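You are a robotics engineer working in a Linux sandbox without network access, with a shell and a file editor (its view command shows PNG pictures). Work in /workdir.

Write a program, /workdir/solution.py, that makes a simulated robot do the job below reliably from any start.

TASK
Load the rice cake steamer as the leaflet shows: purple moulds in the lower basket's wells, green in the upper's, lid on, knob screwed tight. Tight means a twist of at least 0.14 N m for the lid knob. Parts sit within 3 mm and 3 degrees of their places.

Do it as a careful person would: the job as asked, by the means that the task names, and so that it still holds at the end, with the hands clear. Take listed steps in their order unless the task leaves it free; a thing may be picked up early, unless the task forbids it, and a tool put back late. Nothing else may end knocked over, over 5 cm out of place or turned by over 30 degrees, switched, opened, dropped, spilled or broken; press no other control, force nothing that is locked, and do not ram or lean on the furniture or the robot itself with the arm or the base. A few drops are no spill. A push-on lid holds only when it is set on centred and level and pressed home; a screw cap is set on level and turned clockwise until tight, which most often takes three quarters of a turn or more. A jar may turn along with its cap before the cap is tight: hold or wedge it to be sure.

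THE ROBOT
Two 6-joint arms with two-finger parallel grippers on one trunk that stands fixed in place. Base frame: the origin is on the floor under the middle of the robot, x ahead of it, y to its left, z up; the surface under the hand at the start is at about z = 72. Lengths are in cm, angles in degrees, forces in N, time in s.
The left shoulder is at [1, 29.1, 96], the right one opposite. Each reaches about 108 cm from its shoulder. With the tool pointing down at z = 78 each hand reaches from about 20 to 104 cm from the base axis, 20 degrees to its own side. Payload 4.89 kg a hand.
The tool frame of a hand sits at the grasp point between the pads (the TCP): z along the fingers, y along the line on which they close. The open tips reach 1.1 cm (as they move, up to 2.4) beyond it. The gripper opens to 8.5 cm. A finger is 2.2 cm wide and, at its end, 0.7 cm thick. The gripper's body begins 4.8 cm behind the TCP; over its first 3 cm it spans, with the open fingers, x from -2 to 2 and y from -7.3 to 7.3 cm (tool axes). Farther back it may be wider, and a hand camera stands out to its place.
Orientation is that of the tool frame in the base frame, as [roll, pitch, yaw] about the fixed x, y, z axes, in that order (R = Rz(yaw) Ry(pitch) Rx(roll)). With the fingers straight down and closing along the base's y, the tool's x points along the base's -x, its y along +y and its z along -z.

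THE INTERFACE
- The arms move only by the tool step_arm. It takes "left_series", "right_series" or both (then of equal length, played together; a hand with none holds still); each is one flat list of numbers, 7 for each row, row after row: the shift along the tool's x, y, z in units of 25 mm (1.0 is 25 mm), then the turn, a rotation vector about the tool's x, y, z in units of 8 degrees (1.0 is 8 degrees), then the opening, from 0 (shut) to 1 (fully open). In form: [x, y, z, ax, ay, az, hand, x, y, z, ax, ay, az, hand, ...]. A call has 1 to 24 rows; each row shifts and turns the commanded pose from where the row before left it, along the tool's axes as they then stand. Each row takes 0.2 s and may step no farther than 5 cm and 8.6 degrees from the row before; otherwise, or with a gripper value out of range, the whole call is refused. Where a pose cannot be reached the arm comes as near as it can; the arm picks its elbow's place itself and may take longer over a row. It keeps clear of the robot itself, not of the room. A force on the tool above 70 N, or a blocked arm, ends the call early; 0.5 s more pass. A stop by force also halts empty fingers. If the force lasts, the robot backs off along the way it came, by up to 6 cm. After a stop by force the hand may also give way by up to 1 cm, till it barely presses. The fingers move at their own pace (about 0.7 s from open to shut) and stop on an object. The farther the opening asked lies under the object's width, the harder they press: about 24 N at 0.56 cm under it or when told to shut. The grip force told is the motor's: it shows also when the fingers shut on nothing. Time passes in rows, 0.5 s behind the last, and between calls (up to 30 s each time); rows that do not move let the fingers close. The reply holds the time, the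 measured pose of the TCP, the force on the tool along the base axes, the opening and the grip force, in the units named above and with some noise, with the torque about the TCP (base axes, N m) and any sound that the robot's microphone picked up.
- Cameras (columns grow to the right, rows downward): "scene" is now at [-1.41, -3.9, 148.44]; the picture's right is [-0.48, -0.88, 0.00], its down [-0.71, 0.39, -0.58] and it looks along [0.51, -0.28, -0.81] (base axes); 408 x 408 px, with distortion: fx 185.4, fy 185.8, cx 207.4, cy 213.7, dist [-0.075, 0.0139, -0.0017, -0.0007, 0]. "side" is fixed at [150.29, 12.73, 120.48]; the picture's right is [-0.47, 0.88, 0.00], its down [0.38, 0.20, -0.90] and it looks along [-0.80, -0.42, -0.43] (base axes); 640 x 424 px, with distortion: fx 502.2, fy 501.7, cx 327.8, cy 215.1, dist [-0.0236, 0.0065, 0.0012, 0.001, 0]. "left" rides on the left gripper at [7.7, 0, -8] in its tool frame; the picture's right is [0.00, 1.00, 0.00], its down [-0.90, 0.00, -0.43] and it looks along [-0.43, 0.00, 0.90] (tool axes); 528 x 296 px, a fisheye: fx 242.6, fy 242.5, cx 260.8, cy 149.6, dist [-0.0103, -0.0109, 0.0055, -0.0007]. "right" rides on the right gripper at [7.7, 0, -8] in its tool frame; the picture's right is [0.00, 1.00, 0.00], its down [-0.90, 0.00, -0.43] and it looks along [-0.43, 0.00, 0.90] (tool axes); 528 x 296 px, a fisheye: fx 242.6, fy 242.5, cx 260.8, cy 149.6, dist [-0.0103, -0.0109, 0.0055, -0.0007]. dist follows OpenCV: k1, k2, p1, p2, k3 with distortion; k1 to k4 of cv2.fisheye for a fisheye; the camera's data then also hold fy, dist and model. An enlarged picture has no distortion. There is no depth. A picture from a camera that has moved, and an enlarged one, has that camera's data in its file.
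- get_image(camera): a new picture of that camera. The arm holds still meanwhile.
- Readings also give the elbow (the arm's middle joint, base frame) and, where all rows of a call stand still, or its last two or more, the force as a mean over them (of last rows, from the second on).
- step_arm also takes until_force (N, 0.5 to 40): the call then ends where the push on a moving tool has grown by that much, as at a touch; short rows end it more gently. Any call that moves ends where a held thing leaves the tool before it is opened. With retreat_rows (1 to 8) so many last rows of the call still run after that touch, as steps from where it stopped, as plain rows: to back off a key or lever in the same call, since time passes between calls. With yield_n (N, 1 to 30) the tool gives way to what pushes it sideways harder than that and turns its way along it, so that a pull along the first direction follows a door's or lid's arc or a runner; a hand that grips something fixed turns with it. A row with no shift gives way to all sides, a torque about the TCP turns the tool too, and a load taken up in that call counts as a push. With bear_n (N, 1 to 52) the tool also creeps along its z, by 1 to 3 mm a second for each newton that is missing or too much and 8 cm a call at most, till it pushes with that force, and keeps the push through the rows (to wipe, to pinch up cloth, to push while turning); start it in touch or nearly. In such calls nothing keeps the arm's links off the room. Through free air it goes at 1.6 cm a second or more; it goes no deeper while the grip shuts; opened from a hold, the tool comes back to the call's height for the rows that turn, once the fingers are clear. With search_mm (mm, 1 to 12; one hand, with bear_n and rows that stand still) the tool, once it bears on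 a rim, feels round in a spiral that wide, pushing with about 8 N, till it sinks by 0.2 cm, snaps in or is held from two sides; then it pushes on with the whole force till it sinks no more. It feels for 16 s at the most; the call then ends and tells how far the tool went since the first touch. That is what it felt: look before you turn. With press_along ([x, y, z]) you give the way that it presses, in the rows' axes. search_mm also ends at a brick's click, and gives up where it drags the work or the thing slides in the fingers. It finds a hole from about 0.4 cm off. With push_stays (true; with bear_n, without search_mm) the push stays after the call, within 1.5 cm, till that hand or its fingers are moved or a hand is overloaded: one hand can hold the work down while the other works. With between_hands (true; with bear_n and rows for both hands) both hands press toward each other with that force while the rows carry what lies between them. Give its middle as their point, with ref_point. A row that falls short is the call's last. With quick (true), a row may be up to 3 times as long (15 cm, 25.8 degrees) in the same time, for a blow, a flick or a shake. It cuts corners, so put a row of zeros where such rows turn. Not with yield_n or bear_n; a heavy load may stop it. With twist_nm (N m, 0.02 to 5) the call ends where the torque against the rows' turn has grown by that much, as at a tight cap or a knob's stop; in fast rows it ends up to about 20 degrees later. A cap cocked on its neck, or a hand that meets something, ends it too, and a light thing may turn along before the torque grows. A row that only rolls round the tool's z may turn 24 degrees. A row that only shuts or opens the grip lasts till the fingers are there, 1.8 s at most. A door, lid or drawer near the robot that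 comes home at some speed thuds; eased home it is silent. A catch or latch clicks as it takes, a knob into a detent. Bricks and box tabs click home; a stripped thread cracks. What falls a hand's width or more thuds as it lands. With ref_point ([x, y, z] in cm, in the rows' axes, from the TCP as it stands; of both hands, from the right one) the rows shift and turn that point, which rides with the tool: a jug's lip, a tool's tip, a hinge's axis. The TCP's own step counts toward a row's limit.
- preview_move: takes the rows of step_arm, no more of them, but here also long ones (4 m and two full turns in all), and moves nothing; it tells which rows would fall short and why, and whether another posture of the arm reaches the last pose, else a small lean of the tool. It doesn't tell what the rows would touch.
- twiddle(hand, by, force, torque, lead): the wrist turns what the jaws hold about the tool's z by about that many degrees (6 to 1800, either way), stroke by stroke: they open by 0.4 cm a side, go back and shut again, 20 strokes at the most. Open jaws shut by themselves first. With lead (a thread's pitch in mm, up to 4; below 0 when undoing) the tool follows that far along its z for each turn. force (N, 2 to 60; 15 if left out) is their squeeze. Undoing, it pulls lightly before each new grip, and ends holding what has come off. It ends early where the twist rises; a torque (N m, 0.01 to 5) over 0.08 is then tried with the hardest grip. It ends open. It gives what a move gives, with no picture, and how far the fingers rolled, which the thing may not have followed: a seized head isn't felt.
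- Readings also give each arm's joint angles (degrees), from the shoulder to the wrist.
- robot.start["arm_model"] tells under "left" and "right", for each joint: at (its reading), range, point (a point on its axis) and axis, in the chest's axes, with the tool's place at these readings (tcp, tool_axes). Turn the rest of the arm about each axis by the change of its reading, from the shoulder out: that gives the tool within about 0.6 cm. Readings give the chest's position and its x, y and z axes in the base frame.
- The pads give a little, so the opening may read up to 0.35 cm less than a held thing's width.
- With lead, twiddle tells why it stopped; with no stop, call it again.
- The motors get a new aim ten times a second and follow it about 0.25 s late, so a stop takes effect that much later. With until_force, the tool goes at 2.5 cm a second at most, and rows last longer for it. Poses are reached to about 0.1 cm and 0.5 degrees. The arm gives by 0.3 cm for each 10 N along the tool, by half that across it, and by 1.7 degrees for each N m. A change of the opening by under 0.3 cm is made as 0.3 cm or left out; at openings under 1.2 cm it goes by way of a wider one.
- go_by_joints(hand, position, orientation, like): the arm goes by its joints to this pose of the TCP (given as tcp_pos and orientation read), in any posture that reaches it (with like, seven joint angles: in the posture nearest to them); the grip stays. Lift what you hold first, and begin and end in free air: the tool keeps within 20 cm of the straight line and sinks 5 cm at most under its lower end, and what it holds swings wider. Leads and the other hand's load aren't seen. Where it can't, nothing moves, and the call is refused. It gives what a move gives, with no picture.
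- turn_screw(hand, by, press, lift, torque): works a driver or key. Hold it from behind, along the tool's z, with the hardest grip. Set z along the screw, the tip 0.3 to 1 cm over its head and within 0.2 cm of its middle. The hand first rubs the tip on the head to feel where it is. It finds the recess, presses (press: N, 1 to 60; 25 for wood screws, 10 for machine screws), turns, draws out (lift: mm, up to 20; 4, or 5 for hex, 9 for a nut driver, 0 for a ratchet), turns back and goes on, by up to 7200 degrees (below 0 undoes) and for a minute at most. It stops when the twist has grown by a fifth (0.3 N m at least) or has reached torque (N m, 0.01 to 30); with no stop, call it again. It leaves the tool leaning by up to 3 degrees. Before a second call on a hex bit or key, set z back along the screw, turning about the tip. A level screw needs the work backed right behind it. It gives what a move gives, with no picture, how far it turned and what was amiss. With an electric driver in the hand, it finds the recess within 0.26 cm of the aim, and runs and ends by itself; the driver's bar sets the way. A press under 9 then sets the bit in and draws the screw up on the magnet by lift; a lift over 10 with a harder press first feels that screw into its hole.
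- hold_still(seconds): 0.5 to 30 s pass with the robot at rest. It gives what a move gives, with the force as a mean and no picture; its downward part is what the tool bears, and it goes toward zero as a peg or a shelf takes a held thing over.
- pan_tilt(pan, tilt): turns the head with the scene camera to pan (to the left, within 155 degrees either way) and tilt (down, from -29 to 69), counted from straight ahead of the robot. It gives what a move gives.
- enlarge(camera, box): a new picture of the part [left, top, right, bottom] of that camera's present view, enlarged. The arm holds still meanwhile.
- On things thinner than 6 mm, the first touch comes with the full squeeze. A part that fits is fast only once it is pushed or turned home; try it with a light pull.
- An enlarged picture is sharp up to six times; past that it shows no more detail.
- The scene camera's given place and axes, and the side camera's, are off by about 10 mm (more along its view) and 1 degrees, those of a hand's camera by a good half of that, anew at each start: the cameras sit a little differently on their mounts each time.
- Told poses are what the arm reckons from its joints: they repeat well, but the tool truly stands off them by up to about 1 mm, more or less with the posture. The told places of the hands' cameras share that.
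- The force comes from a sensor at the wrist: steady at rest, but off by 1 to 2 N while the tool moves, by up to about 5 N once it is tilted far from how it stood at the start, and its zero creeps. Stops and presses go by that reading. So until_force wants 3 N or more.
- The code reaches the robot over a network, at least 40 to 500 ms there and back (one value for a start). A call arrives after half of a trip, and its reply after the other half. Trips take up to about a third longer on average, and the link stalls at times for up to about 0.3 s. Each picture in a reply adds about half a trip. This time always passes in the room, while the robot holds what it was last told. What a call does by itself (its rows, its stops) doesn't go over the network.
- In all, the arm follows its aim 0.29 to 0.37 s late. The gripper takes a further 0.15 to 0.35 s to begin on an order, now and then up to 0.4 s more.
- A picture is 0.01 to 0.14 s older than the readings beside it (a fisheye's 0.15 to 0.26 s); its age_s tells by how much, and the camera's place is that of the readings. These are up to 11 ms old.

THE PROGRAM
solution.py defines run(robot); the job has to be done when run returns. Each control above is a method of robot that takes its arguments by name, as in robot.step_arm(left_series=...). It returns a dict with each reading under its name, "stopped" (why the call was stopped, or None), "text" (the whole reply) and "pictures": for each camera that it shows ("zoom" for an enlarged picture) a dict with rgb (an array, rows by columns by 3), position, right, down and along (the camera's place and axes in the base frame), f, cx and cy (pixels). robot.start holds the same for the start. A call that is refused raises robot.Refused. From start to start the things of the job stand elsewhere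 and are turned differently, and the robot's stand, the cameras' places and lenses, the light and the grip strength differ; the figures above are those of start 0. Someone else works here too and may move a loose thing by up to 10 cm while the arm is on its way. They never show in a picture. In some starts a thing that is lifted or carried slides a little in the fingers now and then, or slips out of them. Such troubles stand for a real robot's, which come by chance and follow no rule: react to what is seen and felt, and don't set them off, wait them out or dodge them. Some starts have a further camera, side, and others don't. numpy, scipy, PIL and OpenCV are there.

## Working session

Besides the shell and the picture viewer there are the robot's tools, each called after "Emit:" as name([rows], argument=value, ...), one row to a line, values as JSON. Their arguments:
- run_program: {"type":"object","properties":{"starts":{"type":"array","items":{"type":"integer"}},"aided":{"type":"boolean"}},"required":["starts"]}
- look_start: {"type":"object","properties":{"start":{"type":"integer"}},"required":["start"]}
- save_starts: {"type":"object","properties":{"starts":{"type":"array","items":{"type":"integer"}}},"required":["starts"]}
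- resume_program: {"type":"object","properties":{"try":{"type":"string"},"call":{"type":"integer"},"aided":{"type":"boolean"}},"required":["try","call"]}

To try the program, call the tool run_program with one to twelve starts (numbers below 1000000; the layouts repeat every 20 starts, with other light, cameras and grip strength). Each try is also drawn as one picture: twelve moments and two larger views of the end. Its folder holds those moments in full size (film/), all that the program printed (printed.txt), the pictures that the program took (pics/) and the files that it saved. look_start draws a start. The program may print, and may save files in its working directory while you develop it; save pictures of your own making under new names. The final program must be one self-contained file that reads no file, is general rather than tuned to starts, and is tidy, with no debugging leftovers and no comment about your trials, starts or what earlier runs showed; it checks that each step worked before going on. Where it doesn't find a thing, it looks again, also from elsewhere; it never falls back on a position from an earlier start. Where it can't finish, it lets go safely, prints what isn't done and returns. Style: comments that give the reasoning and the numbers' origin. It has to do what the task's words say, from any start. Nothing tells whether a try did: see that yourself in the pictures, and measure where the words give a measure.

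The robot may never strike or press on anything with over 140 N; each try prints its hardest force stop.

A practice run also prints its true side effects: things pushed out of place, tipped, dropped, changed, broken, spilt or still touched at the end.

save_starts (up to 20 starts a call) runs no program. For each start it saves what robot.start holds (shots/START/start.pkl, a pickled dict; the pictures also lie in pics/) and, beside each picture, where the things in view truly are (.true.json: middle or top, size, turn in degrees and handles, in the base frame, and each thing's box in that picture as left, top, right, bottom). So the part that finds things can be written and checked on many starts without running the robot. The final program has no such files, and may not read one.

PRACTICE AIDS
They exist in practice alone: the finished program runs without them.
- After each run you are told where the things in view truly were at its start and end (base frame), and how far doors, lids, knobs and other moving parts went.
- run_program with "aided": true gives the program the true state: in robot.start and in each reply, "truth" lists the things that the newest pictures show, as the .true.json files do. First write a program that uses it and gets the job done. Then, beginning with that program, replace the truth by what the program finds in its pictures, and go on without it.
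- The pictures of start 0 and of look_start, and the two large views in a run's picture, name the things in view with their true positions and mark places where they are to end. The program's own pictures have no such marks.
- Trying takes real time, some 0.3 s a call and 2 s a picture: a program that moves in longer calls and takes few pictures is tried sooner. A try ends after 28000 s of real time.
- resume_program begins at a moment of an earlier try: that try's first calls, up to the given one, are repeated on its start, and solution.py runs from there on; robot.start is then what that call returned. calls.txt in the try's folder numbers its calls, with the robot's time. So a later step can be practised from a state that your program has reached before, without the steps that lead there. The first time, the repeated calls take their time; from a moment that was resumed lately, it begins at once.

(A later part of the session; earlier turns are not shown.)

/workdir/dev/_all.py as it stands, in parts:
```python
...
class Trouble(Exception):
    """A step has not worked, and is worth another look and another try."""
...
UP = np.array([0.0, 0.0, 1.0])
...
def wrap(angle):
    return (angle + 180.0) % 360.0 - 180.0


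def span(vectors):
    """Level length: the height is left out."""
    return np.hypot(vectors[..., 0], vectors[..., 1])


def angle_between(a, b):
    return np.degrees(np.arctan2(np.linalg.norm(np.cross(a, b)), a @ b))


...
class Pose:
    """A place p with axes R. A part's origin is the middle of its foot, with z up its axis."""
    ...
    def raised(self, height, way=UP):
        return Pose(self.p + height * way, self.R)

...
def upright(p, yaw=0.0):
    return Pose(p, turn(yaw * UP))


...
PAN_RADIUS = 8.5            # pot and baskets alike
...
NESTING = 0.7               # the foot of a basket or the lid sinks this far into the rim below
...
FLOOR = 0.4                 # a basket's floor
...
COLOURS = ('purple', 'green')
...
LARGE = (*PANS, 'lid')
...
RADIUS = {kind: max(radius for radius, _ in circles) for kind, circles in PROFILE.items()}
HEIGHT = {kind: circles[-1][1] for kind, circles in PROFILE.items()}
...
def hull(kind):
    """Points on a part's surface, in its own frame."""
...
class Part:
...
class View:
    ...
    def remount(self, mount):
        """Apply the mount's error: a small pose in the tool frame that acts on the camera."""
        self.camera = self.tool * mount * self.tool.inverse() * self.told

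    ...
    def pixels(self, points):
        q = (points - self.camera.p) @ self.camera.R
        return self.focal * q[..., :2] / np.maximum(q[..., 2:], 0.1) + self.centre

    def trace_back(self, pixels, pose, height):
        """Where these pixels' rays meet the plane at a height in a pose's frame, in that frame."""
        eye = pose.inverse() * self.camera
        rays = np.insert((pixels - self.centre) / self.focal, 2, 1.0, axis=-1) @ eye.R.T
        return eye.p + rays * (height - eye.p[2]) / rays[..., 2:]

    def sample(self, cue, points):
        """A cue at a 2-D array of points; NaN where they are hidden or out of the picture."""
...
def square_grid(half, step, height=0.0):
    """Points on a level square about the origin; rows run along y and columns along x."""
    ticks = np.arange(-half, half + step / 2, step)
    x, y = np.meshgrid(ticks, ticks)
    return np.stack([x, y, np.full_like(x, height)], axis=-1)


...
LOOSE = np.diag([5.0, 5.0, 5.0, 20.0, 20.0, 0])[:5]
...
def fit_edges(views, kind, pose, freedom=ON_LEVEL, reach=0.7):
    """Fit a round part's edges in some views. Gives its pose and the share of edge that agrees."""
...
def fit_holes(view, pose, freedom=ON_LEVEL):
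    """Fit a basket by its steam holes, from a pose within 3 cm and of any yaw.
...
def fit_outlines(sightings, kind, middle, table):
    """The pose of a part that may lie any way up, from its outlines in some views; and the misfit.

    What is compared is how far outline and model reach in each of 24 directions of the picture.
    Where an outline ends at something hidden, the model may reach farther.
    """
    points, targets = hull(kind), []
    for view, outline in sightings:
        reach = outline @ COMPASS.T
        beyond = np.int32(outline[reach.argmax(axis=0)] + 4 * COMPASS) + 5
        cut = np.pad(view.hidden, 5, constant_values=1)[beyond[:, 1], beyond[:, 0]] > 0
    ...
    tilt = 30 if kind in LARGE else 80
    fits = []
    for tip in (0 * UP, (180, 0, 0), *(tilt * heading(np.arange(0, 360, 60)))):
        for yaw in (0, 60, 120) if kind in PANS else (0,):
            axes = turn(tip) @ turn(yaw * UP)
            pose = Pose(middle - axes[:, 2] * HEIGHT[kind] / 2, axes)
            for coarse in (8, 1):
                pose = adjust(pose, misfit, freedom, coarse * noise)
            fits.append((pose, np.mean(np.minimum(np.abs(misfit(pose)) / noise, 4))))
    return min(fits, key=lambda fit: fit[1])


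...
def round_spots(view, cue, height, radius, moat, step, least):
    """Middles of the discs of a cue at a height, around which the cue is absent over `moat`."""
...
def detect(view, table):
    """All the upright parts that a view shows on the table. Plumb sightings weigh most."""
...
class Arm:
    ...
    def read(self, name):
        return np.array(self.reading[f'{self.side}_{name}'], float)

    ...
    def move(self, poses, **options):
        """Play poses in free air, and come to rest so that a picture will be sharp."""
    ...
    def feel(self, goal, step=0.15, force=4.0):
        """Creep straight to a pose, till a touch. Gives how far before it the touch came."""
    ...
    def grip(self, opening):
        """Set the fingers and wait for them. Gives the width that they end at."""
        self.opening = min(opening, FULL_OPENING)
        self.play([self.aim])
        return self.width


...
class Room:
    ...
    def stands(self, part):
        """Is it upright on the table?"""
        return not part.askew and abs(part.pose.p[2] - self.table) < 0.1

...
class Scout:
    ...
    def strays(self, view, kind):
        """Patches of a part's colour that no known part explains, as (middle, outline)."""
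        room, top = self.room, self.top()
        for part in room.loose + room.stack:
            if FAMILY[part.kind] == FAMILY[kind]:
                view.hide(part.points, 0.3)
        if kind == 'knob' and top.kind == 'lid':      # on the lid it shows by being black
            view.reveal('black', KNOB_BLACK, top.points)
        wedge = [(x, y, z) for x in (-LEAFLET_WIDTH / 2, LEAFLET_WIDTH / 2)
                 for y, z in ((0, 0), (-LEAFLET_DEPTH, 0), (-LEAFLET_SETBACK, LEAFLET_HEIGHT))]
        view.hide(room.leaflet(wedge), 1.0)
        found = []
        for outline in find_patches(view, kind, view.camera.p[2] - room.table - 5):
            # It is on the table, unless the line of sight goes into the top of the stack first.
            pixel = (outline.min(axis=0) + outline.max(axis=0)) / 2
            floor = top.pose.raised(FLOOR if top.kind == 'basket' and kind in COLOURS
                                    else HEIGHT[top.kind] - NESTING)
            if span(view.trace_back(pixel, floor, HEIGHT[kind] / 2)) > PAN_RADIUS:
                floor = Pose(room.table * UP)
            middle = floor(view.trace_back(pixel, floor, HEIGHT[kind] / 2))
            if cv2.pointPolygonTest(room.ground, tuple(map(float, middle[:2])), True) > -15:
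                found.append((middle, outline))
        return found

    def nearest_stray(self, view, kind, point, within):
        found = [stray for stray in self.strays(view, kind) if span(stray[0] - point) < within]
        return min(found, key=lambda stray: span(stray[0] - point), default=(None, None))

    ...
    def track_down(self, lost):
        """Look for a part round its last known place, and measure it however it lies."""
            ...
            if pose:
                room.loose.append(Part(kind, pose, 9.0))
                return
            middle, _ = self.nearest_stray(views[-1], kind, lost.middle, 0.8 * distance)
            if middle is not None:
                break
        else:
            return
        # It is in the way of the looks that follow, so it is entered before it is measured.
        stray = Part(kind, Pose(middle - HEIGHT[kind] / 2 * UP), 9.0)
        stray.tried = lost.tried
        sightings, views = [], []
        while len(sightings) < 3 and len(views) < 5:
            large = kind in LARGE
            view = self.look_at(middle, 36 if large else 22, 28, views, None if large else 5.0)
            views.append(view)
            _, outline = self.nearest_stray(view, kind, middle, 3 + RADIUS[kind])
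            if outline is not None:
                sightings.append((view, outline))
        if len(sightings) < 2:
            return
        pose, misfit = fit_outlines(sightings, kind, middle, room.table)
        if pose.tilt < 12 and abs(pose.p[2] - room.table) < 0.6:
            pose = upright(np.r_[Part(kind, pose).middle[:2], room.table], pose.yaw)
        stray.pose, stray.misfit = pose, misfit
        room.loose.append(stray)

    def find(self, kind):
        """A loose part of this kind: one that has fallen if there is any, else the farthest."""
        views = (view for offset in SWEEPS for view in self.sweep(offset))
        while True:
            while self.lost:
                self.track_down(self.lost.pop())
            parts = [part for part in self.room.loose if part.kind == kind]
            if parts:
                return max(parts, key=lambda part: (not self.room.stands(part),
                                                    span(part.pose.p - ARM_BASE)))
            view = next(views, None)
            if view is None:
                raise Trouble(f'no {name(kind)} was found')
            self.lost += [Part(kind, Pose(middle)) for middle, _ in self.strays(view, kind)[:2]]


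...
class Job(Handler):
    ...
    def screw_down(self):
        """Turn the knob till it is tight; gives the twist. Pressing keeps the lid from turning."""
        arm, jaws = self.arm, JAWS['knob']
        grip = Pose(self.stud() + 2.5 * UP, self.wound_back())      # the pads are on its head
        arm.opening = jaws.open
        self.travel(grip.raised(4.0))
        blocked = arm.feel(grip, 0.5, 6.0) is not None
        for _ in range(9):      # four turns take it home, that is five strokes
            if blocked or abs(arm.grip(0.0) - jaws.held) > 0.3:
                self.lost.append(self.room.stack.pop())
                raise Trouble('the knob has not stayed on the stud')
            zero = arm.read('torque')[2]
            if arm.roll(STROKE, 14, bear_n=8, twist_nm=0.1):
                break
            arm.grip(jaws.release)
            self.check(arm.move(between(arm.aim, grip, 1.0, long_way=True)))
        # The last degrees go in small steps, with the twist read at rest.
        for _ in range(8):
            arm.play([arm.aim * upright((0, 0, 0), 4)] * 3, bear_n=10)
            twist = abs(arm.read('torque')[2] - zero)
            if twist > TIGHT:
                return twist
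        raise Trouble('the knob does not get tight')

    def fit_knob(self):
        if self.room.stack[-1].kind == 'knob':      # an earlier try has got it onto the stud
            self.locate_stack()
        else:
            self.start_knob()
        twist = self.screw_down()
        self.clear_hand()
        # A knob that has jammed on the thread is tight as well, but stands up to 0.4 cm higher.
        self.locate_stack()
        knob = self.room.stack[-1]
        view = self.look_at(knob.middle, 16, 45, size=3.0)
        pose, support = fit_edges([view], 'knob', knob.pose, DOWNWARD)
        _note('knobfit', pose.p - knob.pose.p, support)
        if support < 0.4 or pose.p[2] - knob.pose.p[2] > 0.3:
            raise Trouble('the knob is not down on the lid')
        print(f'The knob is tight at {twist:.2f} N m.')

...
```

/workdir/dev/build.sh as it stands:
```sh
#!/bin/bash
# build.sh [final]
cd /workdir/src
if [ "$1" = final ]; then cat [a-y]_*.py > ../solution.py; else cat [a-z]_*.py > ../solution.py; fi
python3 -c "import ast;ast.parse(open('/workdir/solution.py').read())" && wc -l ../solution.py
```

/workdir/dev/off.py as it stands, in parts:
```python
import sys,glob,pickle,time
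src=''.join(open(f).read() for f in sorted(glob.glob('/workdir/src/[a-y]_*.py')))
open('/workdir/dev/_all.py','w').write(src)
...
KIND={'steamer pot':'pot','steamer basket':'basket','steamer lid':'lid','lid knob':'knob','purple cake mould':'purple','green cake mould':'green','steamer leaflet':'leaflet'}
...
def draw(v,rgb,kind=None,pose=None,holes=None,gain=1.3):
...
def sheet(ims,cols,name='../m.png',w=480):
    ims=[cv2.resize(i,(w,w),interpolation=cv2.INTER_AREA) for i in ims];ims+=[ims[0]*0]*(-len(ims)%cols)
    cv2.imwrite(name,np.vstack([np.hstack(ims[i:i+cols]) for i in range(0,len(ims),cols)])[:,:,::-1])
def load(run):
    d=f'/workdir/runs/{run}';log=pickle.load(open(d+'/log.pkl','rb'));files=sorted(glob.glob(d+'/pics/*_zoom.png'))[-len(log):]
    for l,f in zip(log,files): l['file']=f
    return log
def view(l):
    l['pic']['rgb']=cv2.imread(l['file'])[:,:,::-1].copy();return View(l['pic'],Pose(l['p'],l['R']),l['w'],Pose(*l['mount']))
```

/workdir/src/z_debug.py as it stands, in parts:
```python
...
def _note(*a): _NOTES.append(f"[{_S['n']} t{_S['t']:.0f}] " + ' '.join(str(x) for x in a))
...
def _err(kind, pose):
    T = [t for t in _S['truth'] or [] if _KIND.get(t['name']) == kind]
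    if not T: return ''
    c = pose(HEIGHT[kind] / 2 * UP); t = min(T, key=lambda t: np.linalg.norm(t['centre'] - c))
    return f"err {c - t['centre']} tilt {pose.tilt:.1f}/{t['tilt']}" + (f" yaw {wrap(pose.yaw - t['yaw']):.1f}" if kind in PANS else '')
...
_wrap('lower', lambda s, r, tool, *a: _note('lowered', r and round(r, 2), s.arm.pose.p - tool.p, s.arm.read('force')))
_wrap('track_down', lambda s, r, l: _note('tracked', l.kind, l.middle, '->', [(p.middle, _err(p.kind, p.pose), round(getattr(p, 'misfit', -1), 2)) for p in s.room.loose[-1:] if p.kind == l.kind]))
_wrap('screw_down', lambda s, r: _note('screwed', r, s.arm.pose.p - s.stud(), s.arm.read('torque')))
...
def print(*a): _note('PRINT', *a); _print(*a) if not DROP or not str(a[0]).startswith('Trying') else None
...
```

```bash
cd /workdir/dev && cat > t15.py <<'E'
from off import *
L=load('021_start2')
for l in L[:10]:
    v=view(l); v.remount(Pose(*L[12]['mount']))
    spots=round_spots(v,'is purple',72+2.4,1.65,(2.45,3.15),0.2,0.7)
    print(l['n'],l['tag'],[(s[:2].round(1).tolist(),round(fit_edges([v],'purple',Pose(s-2.4*UP))[1],2)) for s in spots],[p.kind[:2] for p in detect(v,72.04)], ''.join(sorted(q[0][:2] for q in l['parts'])))
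E
python3 t15.py; cd ..; diff <(grep -h -A22 "def note" src_v1/*.py) <(grep -A22 "def note" src/c_arm.py);  diff <(grep -h -A32 "def update_room" src_v1/*.py) <(grep -A32 "def update_room" src/d_scout.py)
```

```text
3 survey/sweep [([70.6, -18.5], np.float64(0.75)), ([78.2, -17.7], np.float64(0.78))] ['po', 'ba', 'pu', 'pu', 'gr', 'gr', 'gr', 'gr', 'kn'] 
5 survey/sweep [([70.7, -18.4], np.float64(0.75)), ([84.9, -17.4], np.float64(0.84)), ([78.7, -17.4], np.float64(0.7))] ['po', 'ba', 'pu', 'pu', 'pu', 'gr', 'gr', 'gr'] bagrgrgrgrknpopupu
7 survey/sweep [([70.7, -18.4], np.float64(0.84)), ([78.5, -17.4], np.float64(0.75)), ([84.7, -17.4], np.float64(0.75)), ([86.3, -10.2], np.float64(0.85))] ['li', 'ba', 'po', 'pu', 'pu', 'pu', 'pu', 'gr', 'gr', 'gr'] bagrgrgrgrgrknpopupupu
9 survey/sweep [([70.5, -18.4], np.float64(1.0)), ([78.3, -17.4], np.float64(1.0)), ([84.7, -17.2], np.float64(0.88)), ([96.5, -11.0], np.float64(0.82)), ([86.3, -10.2], np.float64(0.9))] ['li', 'ba', 'po', 'pu', 'pu', 'pu', 'pu', 'pu', 'gr'] babagrgrgrgrgrknlipopupupupu
11 survey/calibrate [] ['ba'] babagrgrgrgrgrknlipopupupupupu
13 survey/calibrate [] ['ba', 'kn'] babagrgrgrgrgrknlipopupupupupu
15 survey/calibrate [] ['ba'] babagrgrgrgrgrknlipopupupupupu
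17 survey/calibrate [] ['ba'] babagrgrgrgrgrknlipopupupupupu
19 survey/calibrate [] ['ba'] babagrgrgrgrgrknlipo
21 place_cover/locate_stack [([70.5, -18.5], np.float64(0.84))] ['po', 'pu'] babagrgrgrgrgrknlipo
4c4
<             gap = span(other.pose.p - part.pose.p)
---
>             gap = span(other.middle - part.middle)
11a12,15
>     def stands(self, part):
>         """Is it upright on the table?"""
>         return not part.askew and abs(part.pose.p[2] - self.table) < 0.1
> 
20,23d23
<         sideways = np.maximum(solids[:, 2] - distance, distance - solids[:, 3])
<         upward = np.maximum(solids[:, 4] - points[:, 2:], points[:, 2:] - solids[:, 5])
<         gaps = np.hypot(np.maximum(sideways, 0), np.maximum(upward, 0)).min(axis=1, initial=99.0)
<         gaps = np.minimum(gaps, points[:, 2] - self.table + 0.7)
5,6c5
<             middle = square_grid(0.6 * RADIUS[part.kind], 0.3, 0.8 * HEIGHT[part.kind]) + part.pose.p
<             shown = view.sample('is thing', middle)
---
>             shown = view.sample('is thing', square_grid(0.5 * RADIUS[part.kind], 0.3) + part.middle)
10c9
<             view.hide(part.pose(part.hull()))
---
>             view.hide(part.points)
29c28,30
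<     # -- getting to know the place --------------------------------------------------------------
---
>     def nearest(self, kind, point):
>         parts = [part for part in self.room.loose if part.kind == kind]
>         return min(parts, key=lambda part: span(part.pose.p - point), default=None)
33d33
<         left = Arm(self.robot, 'left')
```

```bash
cd /workdir/dev && cat > t15.py <<'E'
from off import *
L=load('021_start2');ims=[]
P=[Part(k,Pose(p,R)) for k,p,R,_ in L[7]['parts'] if k=='purple']
for l in L[3:10]:
    v=view(l);im=draw(v,l['pic']['rgb'])
    for p in P:
        g=square_grid(0.5 * RADIUS[p.kind], 0.3) + p.middle
        s=v.sample('is thing',g);print(l['n'],p.middle,np.isfinite(s).mean().round(2),np.nanmean(s).round(2) if np.isfinite(s).any() else None, v.pixels(p.middle),im.shape)
        for q in v.pixels(g).reshape(-1,2): cv2.circle(im,tuple(np.int32(np.clip(q,-999,9999))),1,(255,255,0))
    if l['n'] in (9,17,19): ims+=[im,np.uint8(np.dstack([v.cues['is purple'],v.cues['is green'],v.cues['is grey']])*255)]
sheet(ims,4,w=420)
E
python3 t15.py | grep -E "^(17|19|9) "
```

```text
9 [ 70.86 -18.14  73.4 ] 1.0 1.0 [347.76  67.41] (528, 528, 3)
9 [ 78.66 -17.18  73.4 ] 1.0 1.0 [348.13 140.07] (528, 528, 3)
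9 [ 84.98 -17.06  73.4 ] 1.0 1.0 [343.54 190.35] (528, 528, 3)
9 [ 96.73 -10.72  73.4 ] 1.0 1.0 [376.68 268.56] (528, 528, 3)
9 [86.56 -9.89 73.4 ] 1.0 1.0 [394.28 201.97] (528, 528, 3)
17 [ 70.86 -18.14  73.4 ] 1.0 0.13 [319.54 411.67] (528, 528, 3)
17 [ 78.66 -17.18  73.4 ] 1.0 0.01 [297.51 436.33] (528, 528, 3)
17 [ 84.98 -17.06  73.4 ] 1.0 0.23 [279.12 451.96] (528, 528, 3)
17 [ 96.73 -10.72  73.4 ] 1.0 0.0 [282.9  479.82] (528, 528, 3)
17 [86.56 -9.89 73.4 ] 1.0 0.0 [314.79 462.08] (528, 528, 3)
19 [ 70.86 -18.14  73.4 ] 0.0 None [  39.19 -602.15] (528, 528, 3)
19 [ 78.66 -17.18  73.4 ] 0.0 None [   36.1  -1353.27] (528, 528, 3)
19 [ 84.98 -17.06  73.4 ] 0.0 None [   82.44 -2754.01] (528, 528, 3)
19 [ 96.73 -10.72  73.4 ] 0.0 None [ -10431.23 -160093.76] (528, 528, 3)
19 [86.56 -9.89 73.4 ] 0.0 None [ -909.26 -5870.37] (528, 528, 3)
```

View /workdir/m.png

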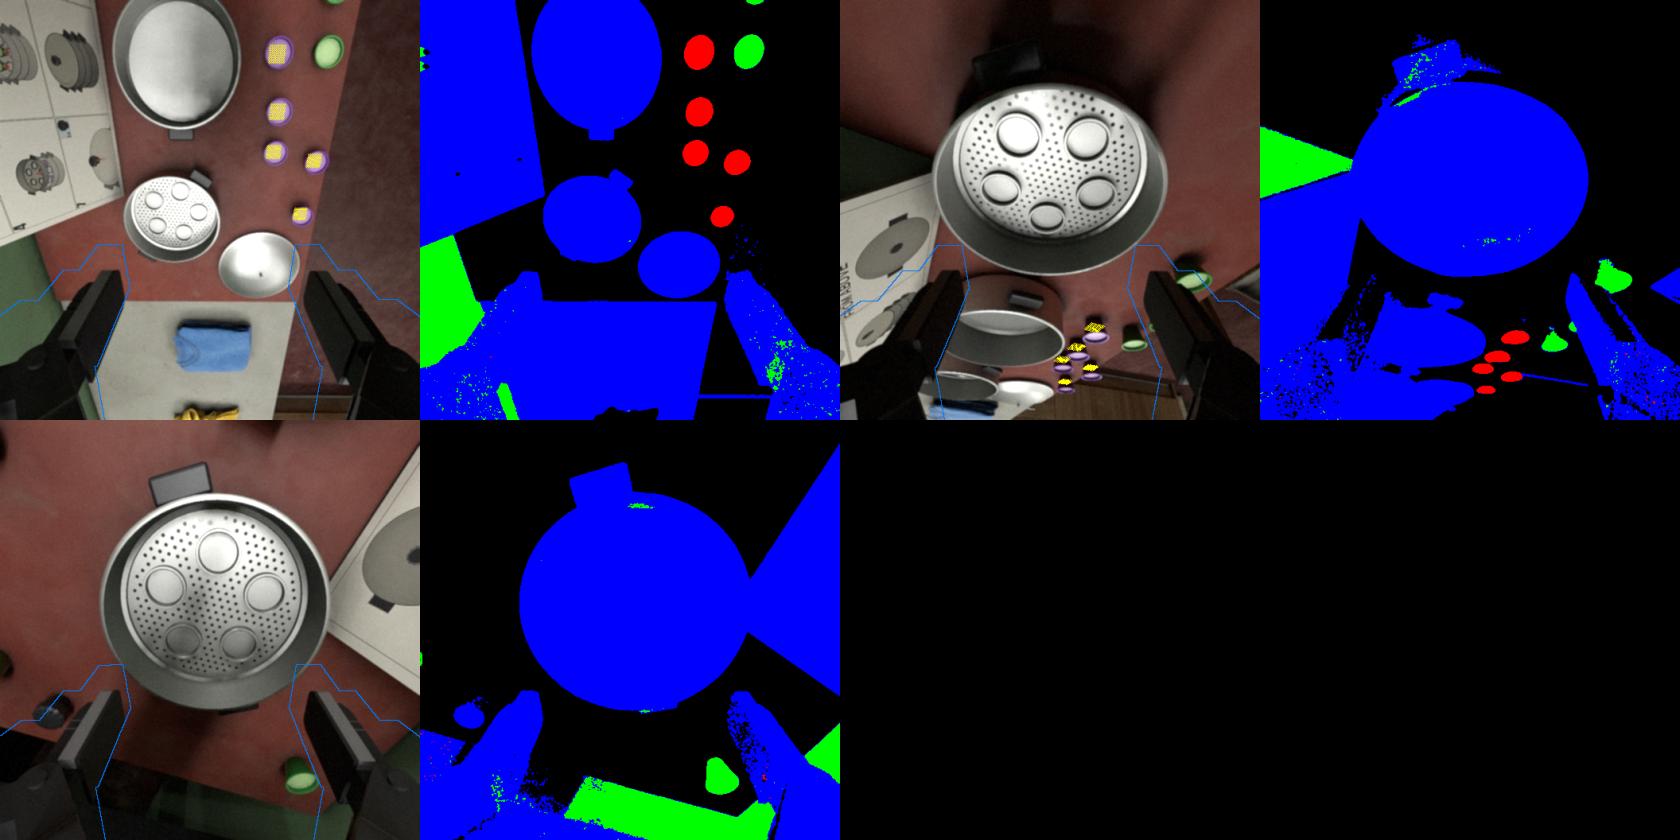

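```bash
cd /workdir/dev && cat > t15.py <<'E'
from off import *
ims=[]
for run,ns in (('021_start2',range(52,104)),('021_start15',range(75,81)),('021_start11',range(315,320)),('021_start3',range(200,206))):
  k=0
  for l in load(run):
    if l['n'] in ns and 'track_down' in l['tag'] and (l['pic']['f']>500 or run=='021_start3'):
        k+=1
        if run=='021_start2' and k not in (1,2,3,4,7,8): continue
        if run!='021_start2' and k>2: continue
        v=view(l);im=draw(v,l['pic']['rgb'],gain=1.5)
        ims+=[im,np.uint8(np.dstack([v.cues['is purple'],v.cues['is green'],v.cues['is grey']])*255)]
print(len(ims));sheet(ims,6,w=280)
E
python3 t15.py
```

```text
24
```

View /workdir/m.png

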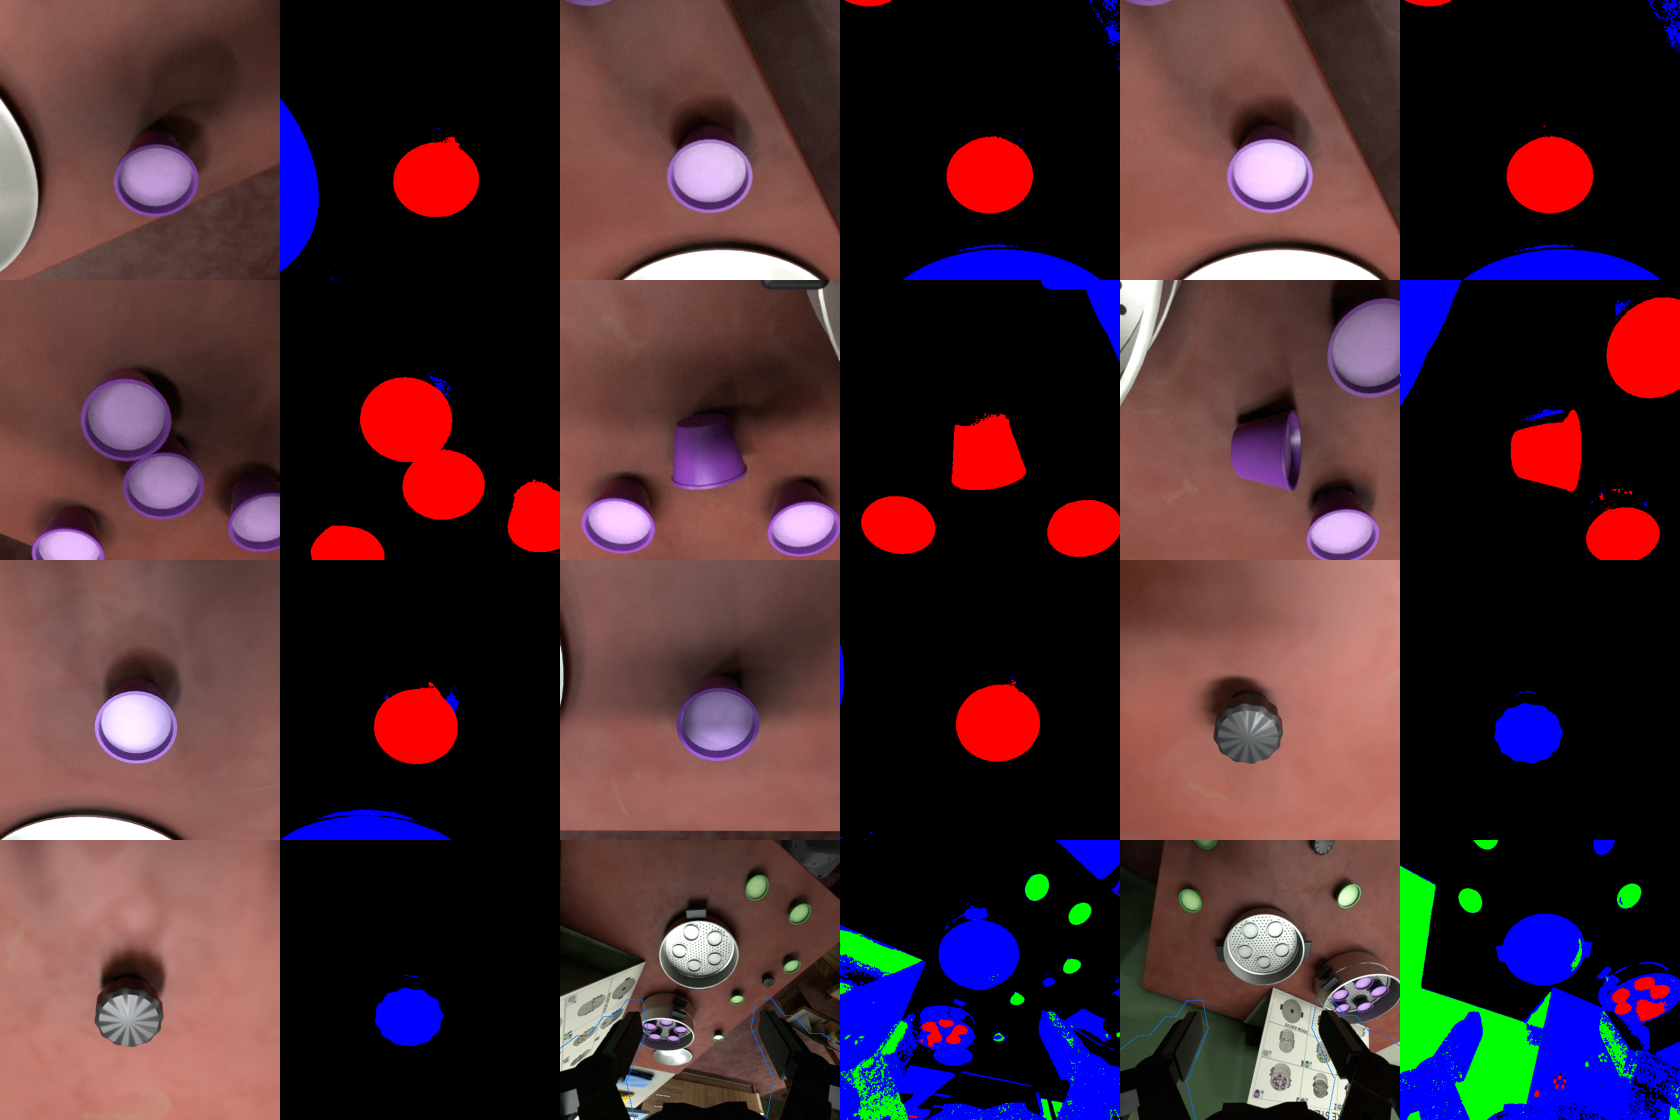

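```bash
cd /workdir && cat > dev/ed.py <<'E'
def sub(f,a,b):
    s=open(f).read(); assert s.count(a)==1,(f,a[:50],s.count(a)); open(f,'w').write(s.replace(a,b))
def between(f,a,b,new):
    s=open(f).read(); i=s.index(a); j=s.index(b,i); open(f,'w').write(s[:i]+new+s[j:])
A,B,C,D,E_,F,Z=['/workdir/src/'+n+'.py' for n in 'a_base b_vision c_arm d_scout e_handler f_job z_debug'.split()]
E
cd dev && python3 - <<'E'
from ed import *
sub(D,'''            shown = view.sample('is thing', square_grid(0.5 * RADIUS[part.kind], 0.3) + part.middle)
            if np.isfinite(shown).mean() > 0.8 and np.nanmean(shown) < 0.4:
                room.loose.remove(part)
''','''            # Only its top is sure to show in its own colour, and only from well above.
            top = part.pose(0.8 * HEIGHT[part.kind] * UP)
            if room.stands(part) and angle_between(view.camera.p - top, UP) < 50:
                shown = view.sample('is thing', square_grid(0.5 * RADIUS[part.kind], 0.3) + top)
                if np.isfinite(shown).mean() > 0.8 and np.nanmean(shown) < 0.4:
                    room.loose.remove(part)
''')
sub(B,'''    """The pose of a part that may lie any way up, from its outlines in some views; and the misfit.
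''','''    """Poses of a part, any way up, that suit its outlines: (misfit, pose), the best first.
''')
sub(B,'''            fits.append((pose, np.mean(np.minimum(np.abs(misfit(pose)) / noise, 4))))
    return min(fits, key=lambda fit: fit[1])
''','''            fits.append((np.mean(np.minimum(np.abs(misfit(pose)) / noise, 4)), pose))
    return sorted(fits, key=lambda fit: fit[0])


def fit_stray(sightings, kind, middle, table):
    """The pose of a part that has fallen or been moved, from (view, outline)s; None if none fits.

    Where its top shows, edges or steam holes are surer than outlines, which lack the faces that
    look down and so take on the table's colour.
    """
    views = [view for view, _ in sightings]

    def refine(guess):
        if kind == 'basket':
            fits = [fit_holes(view, guess, LOOSE) for view in views]
            pose, holes, _ = max(fits, key=lambda fit: len(fit[1]))
            support = len(holes) / 70
        else:
            pose, support = fit_edges(views, kind, guess, LOOSE, 2.0 if kind == 'lid' else 0.9)
        _note('  refine', kind, guess.p, round(guess.tilt), '->', pose.p, round(pose.tilt, 1), round(support, 2))
        return pose if support > 0.7 and pose(hull(kind))[:, 2].min() > table - 0.8 else None

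    pose = refine(Pose(middle - HEIGHT[kind] / 2 * UP))
    if pose:
        return pose
    fits = fit_outlines(sightings, kind, middle, table)
    _note('  outlines', [(round(m, 2), round(p.tilt)) for m, p in fits[:6]])
    for guess in [pose for _, pose in fits if pose.tilt < 70][:3]:
        pose = refine(guess)
        if pose:
            return pose
    misfit, pose = fits[0]
    return pose if misfit < 1.5 else None
''')
between(D,'''        # It is in the way of the looks''','''    def find(self, kind)''','''        sightings, views = [], []
        while len(sightings) < 3 and len(views) < 5:
            large = kind in LARGE
            view = self.look_at(middle, 36 if large else 22, 28, views, None if large else 5.0)
            views.append(view)
            _, outline = self.nearest_stray(view, kind, middle, 3 + RADIUS[kind])
            if outline is not None:
                sightings.append((view, outline))
        pose = len(sightings) >= 2 and fit_stray(sightings, kind, middle, room.table)
        if pose:
            if pose.tilt < 4 and abs(pose.p[2] - room.table) < 0.3:
                pose = upright(np.r_[Part(kind, pose).middle[:2], room.table], pose.yaw)
            room.loose.append(Part(kind, pose, 9.0))
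            room.loose[-1].tried = lost.tried

''')
sub(D,'''            # It is on the table, unless the line of sight goes into the top of the stack first.
            pixel = (outline.min(axis=0) + outline.max(axis=0)) / 2
            floor = top.pose.raised(FLOOR if top.kind == 'basket' and kind in COLOURS
                                    else HEIGHT[top.kind] - NESTING)
            if span(view.trace_back(pixel, floor, HEIGHT[kind] / 2)) > PAN_RADIUS:
                floor = Pose(room.table * UP)
            middle = floor(view.trace_back(pixel, floor, HEIGHT[kind] / 2))
            if cv2''','''            # It is on the table, unless the line of sight goes into the top of the stack first.
            pixel = (outline.min(axis=0) + outline.max(axis=0)) / 2
            floor, level = top.pose.raised(HEIGHT[top.kind] - NESTING), 0.7 * HEIGHT[kind]
            if span(view.trace_back(pixel, floor, NESTING)) > PAN_RADIUS:
                floor = Pose(room.table * UP)
            elif kind in COLOURS:
                floor = top.pose.raised(FLOOR)
                if span(view.trace_back(pixel, floor, level)) > PAN_RADIUS - 1:
                    continue        # a mirror image in the basket's wall
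            middle = floor(view.trace_back(pixel, floor, level)) - 0.2 * HEIGHT[kind] * UP
            if cv2''')
sub(F,'''            if blocked or abs(arm.grip(0.0) - jaws.held) > 0.3:
                self.lost.append(self.room.stack.pop())
                raise Trouble('the knob has not stayed on the stud')
            zero = arm.read('torque')[2]
''','''            zero = arm.read('torque')[2]
            if blocked or abs(arm.grip(0.0) - jaws.held) > 0.3:
                self.lost.append(self.room.stack.pop())
                raise Trouble('the knob has not stayed on the stud')
''')
sub(F,'''        blocked = arm.feel(grip, 0.5, 6.0) is not None
''','''        blocked = arm.feel(grip, 0.5, 6.0) is not None
        arm.move([arm.aim])
''')
sub(F,'''        # A knob that has jammed on the thread is tight as well, but stands up to 0.4 cm higher.
''','')
sub(F,"if support < 0.4 or pose.p[2] - knob.pose.p[2] > 0.3:","if support < 0.4 or pose.p[2] - knob.pose.p[2] > 0.4:")
sub(Z,"[(p.middle, _err(p.kind, p.pose), round(getattr(p, 'misfit', -1), 2)) for p in s.room.loose[-1:] if p.kind == l.kind]","[(p.middle, _err(p.kind, p.pose)) for p in s.room.loose[-1:] if p.kind == l.kind], len(s.room.loose)")
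E
cat > t16.py <<'E'
# replay track_down measurements offline: t16.py run...
import off
from off import *
import _all
V='-v' in sys.argv
_all._note=(lambda *a: print('     ',*a)) if V else (lambda *a: None)
class R: start=pickle.load(open(f'../shots/1/start.pkl','rb'))
def episodes(run):
    L=load(run);notes=open(f'/workdir/runs/{run}/notes.txt').read().split('\n')
    for ln in notes:
        if '] tracked ' in ln:
            n=int(ln[1:].split()[0]);kind=ln.split()[3];lost=np.array([float(x) for x in ln.split('[')[2].split(']')[0].split()])
            i=max(k for k,l in enumerate(L) if l['n']<=n);ep=[]
            while i>=0 and 'track_down' in L[i]['tag'] and (not ep or (L[i]['n']>prev)): ep.insert(0,L[i]);i-=1
            prev=n
            yield n,kind,lost,ep
        elif '] ' in ln and 'prev' not in locals(): prev=0
if __name__=='__main__':
  for run in [a for a in sys.argv[1:] if a[0]!='-']:
    for n,kind,lost,ep in episodes(run):
        J=Job(R);room=J.room;l=ep[0];room.leaflet=Pose(*l['leaflet']);room.ground=l['ground'];room.table=l['table']
        for k,p,Rm,st in l['parts']: (room.stack if st else room.loose).append(Part(k,Pose(p,Rm)))
        it=iter(ep)
        def look_at(*a,**k):
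            try: l=next(it)
            except StopIteration: raise Trouble('out of views')
            J.truth=l['truth'];return view(l)
        J.look_at=look_at;n0=len(room.loose);t=time.time()
        try: J.track_down(Part(kind,Pose(lost-HEIGHT[kind]/2*UP)))
        except Trouble as e: print(run,n,kind,e);continue
        if len(room.loose)==n0: print(run,n,kind,'NONE');continue
        p=room.loose[-1];T=[t_ for l in ep for t_ in l['truth'] or [] if KIND.get(t_['name'])==kind];t_=min(T,key=lambda t:np.linalg.norm(t['centre']-p.middle))
        print(run,n,kind,p.middle,'err',p.middle-t_['centre'],'tilt',round(p.pose.tilt,1),t_['tilt'],'yaw',round(wrap(p.pose.yaw-t_['yaw']),1) if kind=='basket' else '',round(time.time()-t,1),'s')
E
python3 t16.py -v 021_start2 021_start3 021_start11 021_start12 020_start2 020_start3 | cut -c1-150
```

```text
        refine purple [ 86.16 -10.29  72.04] 0 -> [ 86.06 -10.29  72.  ] 0.3 0.84
021_start2 51 purple [ 86.05 -10.29  73.44] err [-0.05  0.01  0.04] tilt 0.0 0 yaw  0.2 s
        refine purple [ 96.32 -11.11  72.04] 0 -> [ 96.14 -11.02  72.05] 0.4 0.83
021_start2 59 purple [ 96.13 -11.03  73.44] err [-0.07  0.07  0.04] tilt 0.0 0 yaw  0.1 s
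        refine purple [ 85.68 -17.69  72.04] 0 -> [ 86.16 -18.62  72.66] 11.1 0.12
        outlines [(np.float64(2.0), 153), (np.float64(2.0), 153), (np.float64(2.0), 153), (np.float64(2.0), 153), (np.float64(2.0), 154), (np.float64(
        refine purple [ 85.73 -16.53  75.14] 58 -> [ 85.73 -16.67  74.98] 55.4 0.14
        refine purple [ 84.71 -18.9   74.78] 50 -> [ 84.67 -18.86  74.7 ] 48.0 0.16
021_start2 79 purple NONE
        refine purple [ 83.53 -21.93  72.04] 0 -> [ 83.46 -21.4   71.09] 3.2 0.21
        outlines [(np.float64(0.64), 77), (np.float64(0.64), 76), (np.float64(1.49), 76), (np.float64(1.58), 170), (np.float64(1.58), 76), (np.float64
        refine purple [ 83.54 -21.47  71.81] 0 -> [ 83.43 -21.41  71.1 ] 3.6 0.2
021_start2 104 purple [ 83.65 -21.82  73.64] err [0.05 0.08 0.04] tilt 76.6 77 yaw  0.6 s
        refine purple [ 83.21 -21.41  72.04] 0 -> [ 83.28 -21.55  72.01] 0.3 0.82
021_start2 125 purple [ 83.27 -21.55  73.44] err [-0.03  0.05  0.04] tilt 0.0 0 yaw  0.1 s
        refine purple [ 89.17 -16.86  72.04] 0 -> [ 88.92 -17.22  72.01] 0.3 0.83
021_start2 181 purple [ 88.91 -17.21  73.44] err [ 0.01 -0.01  0.04] tilt 0.0 0 yaw  0.1 s
        refine purple [ 70.28 -18.59  72.04] 0 -> [ 70.51 -18.5   71.97] 0.5 0.81
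021_start2 189 purple [ 70.5  -18.51  73.44] err [ 0.   -0.01  0.04] tilt 0.0 0 yaw  0.1 s
        refine purple [ 76.91 -17.57  72.04] 0 -> [ 76.99 -17.47  72.  ] 0.5 0.82
021_start2 209 purple [ 76.98 -17.48  73.44] err [-0.02  0.02  0.04] tilt 0.0 0 yaw  0.1 s
        refine lid [ 99.24 -19.07  72.04] 0 -> [ 99.76 -18.76  72.22] 0.5 1.0
021_start2 271 lid [ 99.75 -18.77  73.99] err [-0.05  0.03  0.09] tilt 0.0 0 yaw  0.1 s
        refine purple [ 87.72 -12.36  71.94] 0 -> [ 87.75 -12.57  71.92] 0.2 0.85
021_start3 65 purple [ 87.74 -12.57  73.34] err [-0.06  0.03 -0.06] tilt 0.0 0 yaw  0.1 s
        refine purple [ 90.09 -18.99  71.94] 0 -> [ 89.93 -18.78  71.97] 0.2 0.84
021_start3 73 purple [ 89.93 -18.78  73.34] err [-0.07  0.12 -0.06] tilt 0.0 0 yaw  0.2 s
        refine purple [ 72.74 -19.24  71.94] 0 -> [ 72.66 -19.27  71.93] 0.3 0.72
021_start3 114 purple [ 72.65 -19.26  73.34] err [-0.05  0.04 -0.06] tilt 0.0 0 yaw  0.2 s
        refine purple [ 66.96 -11.5   71.94] 0 -> [ 67.09 -11.64  71.93] 0.2 0.83
021_start3 127 purple [ 67.09 -11.64  73.34] err [-0.01  0.06 -0.06] tilt 0.0 0 yaw  0.2 s
        refine lid [ 99.42 -18.88  71.94] 0 -> [ 99.96 -18.65  72.08] 0.2 1.0
021_start3 186 lid [ 99.96 -18.65  73.89] err [-0.04  0.05 -0.01] tilt 0.0 0 yaw  0.1 s
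        refine basket [ 46.31 -35.94  71.94] 0 -> [ 47.41 -35.19  72.03] 0.1 2.44
021_start3 205 basket [ 47.41 -35.18  74.34] err [ 0.01  0.02 -0.06] tilt 0.0 0 yaw -0.1 0.6 s
        refine basket [ 48.6  -34.49  71.94] 0 -> [ 47.46 -35.21  72.01] 0.2 2.44
021_start3 216 basket [ 47.45 -35.21  74.34] err [ 0.05 -0.01 -0.06] tilt 0.0 0 yaw -0.2 0.6 s
        refine basket [ 46.27 -35.91  71.94] 0 -> [ 47.36 -35.19  72.02] 0.2 2.44
021_start3 226 basket [ 47.37 -35.18  74.34] err [-0.03  0.02 -0.06] tilt 0.0 0 yaw -0.1 0.6 s
        refine basket [ 48.59 -34.49  71.94] 0 -> [ 47.43 -35.18  72.01] 0.2 2.44
021_start3 237 basket [ 47.42 -35.18  74.34] err [ 0.02  0.02 -0.06] tilt 0.0 0 yaw -0.2 0.6 s
        refine basket [ 46.32 -35.88  71.94] 0 -> [ 47.38 -35.21  72.03] 0.2 2.44
021_start3 247 basket [ 47.38 -35.21  74.34] err [-0.02 -0.01 -0.06] tilt 0.0 0 yaw -0.1 0.6 s
        refine purple [ 79.06 -11.09  71.98] 0 -> [ 78.98 -11.05  71.95] 0.2 0.82
021_start11 49 purple [ 78.98 -11.05  73.38] err [-0.02 -0.05 -0.02] tilt 0.0 0 yaw  0.1 s
        refine purple [ 85.28 -16.93  71.98] 0 -> [ 85.44 -16.96  71.95] 0.2 0.84
021_start11 58 purple [ 85.44 -16.96  73.38] err [-0.06 -0.06 -0.02] tilt 0.0 0 yaw  0.1 s
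        refine purple [ 72.29 -19.49  71.98] 0 -> [ 72.22 -19.42  71.96] 0.3 0.71
021_start11 99 purple [ 72.22 -19.41  73.38] err [ 0.02 -0.01 -0.02] tilt 0.0 0 yaw  0.1 s
        refine purple [ 72.07 -13.14  71.98] 0 -> [ 72.09 -13.45  71.94] 0.0 0.8
021_start11 112 purple [ 72.09 -13.45  73.38] err [-0.01 -0.05 -0.02] tilt 0.0 0 yaw  0.2 s
        refine purple [ 66.32 -16.49  71.98] 0 -> [ 66.2  -16.43  71.95] 0.7 0.8
021_start11 152 purple [ 66.22 -16.43  73.38] err [ 0.02 -0.03 -0.02] tilt 0.0 0 yaw  0.1 s
021_start11 159 purple NONE
        refine knob [ 41.27 -18.18  71.98] 0 -> [ 41.28 -18.18  71.98] 0.7 0.91
021_start11 319 knob [ 41.27 -18.19  73.33] err [-0.03  0.01 -0.07] tilt 0.0 0 yaw  0.1 s
        refine purple [ 88.98 -12.23  72.  ] 0 -> [ 88.95 -12.36  72.  ] 0.2 0.84
021_start12 80 purple [ 88.95 -12.36  73.4 ] err [-0.05 -0.16  0.  ] tilt 0.0 0 yaw  0.1 s
        refine purple [ 91.91 -19.22  72.  ] 0 -> [ 91.93 -19.03  71.95] 0.3 0.84
021_start12 88 purple [ 91.92 -19.03  73.4 ] err [ 0.02 -0.13  0.  ] tilt 0.0 0 yaw  0.1 s
        refine purple [ 74.48 -17.58  72.  ] 0 -> [ 74.35 -17.55  71.98] 0.2 0.83
021_start12 130 purple [ 74.35 -17.55  73.4 ] err [-0.05 -0.05  0.  ] tilt 0.0 0 yaw  0.1 s
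021_start12 136 purple NONE
        refine knob [ 53.22 -31.    72.  ] 0 -> [ 53.16 -31.04  71.99] 1.4 0.93
021_start12 297 knob [ 53.19 -31.03  73.35] err [-0.01 -0.13 -0.05] tilt 0.0 0 yaw  0.1 s
        refine purple [ 86.15 -10.25  72.07] 0 -> [ 86.06 -10.28  72.06] 0.3 0.84
020_start2 51 purple [ 86.05 -10.28  73.47] err [-0.05  0.02  0.07] tilt 0.0 0 yaw  0.2 s
        refine purple [ 96.29 -11.09  72.07] 0 -> [ 96.13 -11.02  72.07] 0.4 0.82
020_start2 59 purple [ 96.13 -11.03  73.47] err [-0.07  0.07  0.07] tilt 0.0 0 yaw  0.2 s
        refine purple [ 85.54 -17.55  72.07] 0 -> [ 85.97 -18.12  73.44] 21.6 0.11
        outlines [(np.float64(2.01), 153), (np.float64(2.01), 153), (np.float64(2.01), 153), (np.float64(2.01), 154), (np.float64(2.01), 154), (np.flo
        refine purple [ 85.69 -16.4   75.11] 56 -> [ 85.29 -16.74  75.08] 44.6 0.15
        refine purple [ 84.65 -18.77  74.8 ] 48 -> [ 84.6  -18.79  74.78] 49.1 0.16
020_start2 79 purple NONE
        refine purple [ 82.84 -19.97  72.07] 0 -> [ 82.72 -19.91  72.05] 0.4 0.69
        outlines [(np.float64(1.12), 3), (np.float64(1.12), 3), (np.float64(1.6), 141), (np.float64(1.62), 144), (np.float64(1.71), 91), (np.float64(1
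        refine purple [ 82.65 -19.99  72.13] 3 -> [ 82.72 -19.91  72.05] 0.4 0.69
        refine purple [ 82.64 -19.99  72.14] 3 -> [ 82.72 -19.91  72.05] 0.4 0.69
        refine purple [ 84.08 -19.45  74.03] 67 -> [ 84.21 -19.36  74.2 ] 69.2 0.13
020_start2 104 purple [ 82.71 -19.93  73.47] err [ 0.01 -0.03  0.07] tilt 0.0 0 yaw  0.8 s
        refine purple [ 70.62 -18.45  72.07] 0 -> [ 70.49 -18.5   72.03] 0.2 0.7
020_start2 179 purple [ 70.49 -18.5   73.47] err [-0.01  0.    0.07] tilt 0.0 0 yaw  0.2 s
020_start2 186 purple NONE
        refine lid [ 99.27 -19.03  72.07] 0 -> [ 99.84 -18.65  72.22] 0.6 1.0
020_start2 230 lid [ 99.83 -18.66  74.02] err [-0.07  0.04  0.12] tilt 0.0 0 yaw  0.1 s
020_start2 347 lid [ 72.02 -32.56  86.97] err [0.02 0.04 0.17] tilt 0.0 0 yaw  0.1 s
020_start2 353 lid [ 72.01 -32.59  86.97] err [0.01 0.01 0.17] tilt 0.0 0 yaw  0.1 s
020_start2 359 lid [ 72.02 -32.59  86.98] err [0.02 0.01 0.18] tilt 0.0 0 yaw  0.1 s
020_start2 365 lid [ 72.   -32.61  87.  ] err [ 0.   -0.01  0.2 ] tilt 0.0 0 yaw  0.1 s
020_start2 371 lid [ 72.   -32.59  86.98] err [-0.    0.01  0.18] tilt 0.0 0 yaw  0.1 s
        refine purple [ 87.7  -12.44  71.99] 0 -> [ 87.75 -12.56  71.91] 0.2 0.85
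020_start3 80 purple [ 87.75 -12.56  73.39] err [-0.05  0.04 -0.01] tilt 0.0 0 yaw  0.1 s
        refine purple [ 90.06 -18.97  71.99] 0 -> [ 89.99 -18.8   71.94] 0.2 0.79
020_start3 88 purple [ 89.98 -18.8   73.39] err [-0.02  0.1  -0.01] tilt 0.0 0 yaw  0.1 s
        refine purple [ 72.77 -19.26  71.99] 0 -> [ 72.66 -19.23  71.92] 0.1 0.75
020_start3 129 purple [ 72.65 -19.22  73.39] err [-0.05  0.08 -0.01] tilt 0.0 0 yaw  0.1 s
020_start3 136 purple NONE
        refine lid [ 99.45 -18.98  71.99] 0 -> [100.07 -18.72  72.14] 0.1 1.0
020_start3 180 lid [100.07 -18.72  73.94] err [-0.03  0.08  0.04] tilt 0.0 0 yaw  0.1 s
        refine lid [ 95.78 -25.87  71.99] 0 -> [ 96.05 -26.83  72.09] 0.4 1.0
020_start3 297 lid [ 96.04 -26.82  73.94] err [-0.06  0.08  0.04] tilt 0.0 0 yaw  0.1 s
        refine knob [ 75.91 -27.99  88.09] 0 -> [ 76.47 -28.17  88.61] 34.9 0.4
        outlines [(np.float64(1.85), 81), (np.float64(1.85), 82), (np.float64(1.86), 90), (np.float64(1.95), 120), (np.float64(1.95), 67), (np.float64
        refine knob [ 77.34 -27.63  87.8 ] 67 -> [ 77.26 -27.95  86.85] 55.9 0.51
        refine knob [ 76.52 -29.68  87.32] 33 -> [ 77.31 -29.43  87.72] 21.1 0.47
020_start3 346 knob NONE
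```

```bash
cd /workdir && sed -i "s/return pose if support > 0.7 and pose(hull/return pose if support > 0.6 and pose(hull/; s/support = len(holes) \/ 70/support = len(holes) \/ 80/" src/b_vision.py && sed -i "s/^DROP = .*#DROP/DROP = {'basket': 0.5, 'lid': 0.7, 'knob': 0.9, 'purple': 0.5, 'green': 0.5, 'tip': [0], 'seed': 1}   #DROP/" src/z_debug.py && dev/build.sh && cat > dev/rep.sh <<'E'
#!/bin/bash
# rep.sh run-prefix : the eventful lines of the notes
for d in /workdir/runs/$1_start*; do echo "== $(basename $d)"; grep -E "DROPPED|tracked|PRINT|STOP|Trace|Error|File|outlines|False" $d/notes.txt | grep -v -E "torque grew|slipped from" | sed -e 's/np.float64//g; s/array//g; s/stopped in row [0-9]* (right hand)://; s/; the commanded pose//; s/  */ /g' | cut -c1-${2:-150}; done
E
chmod +x dev/rep.sh
```

```text
1882 ../solution.py
```

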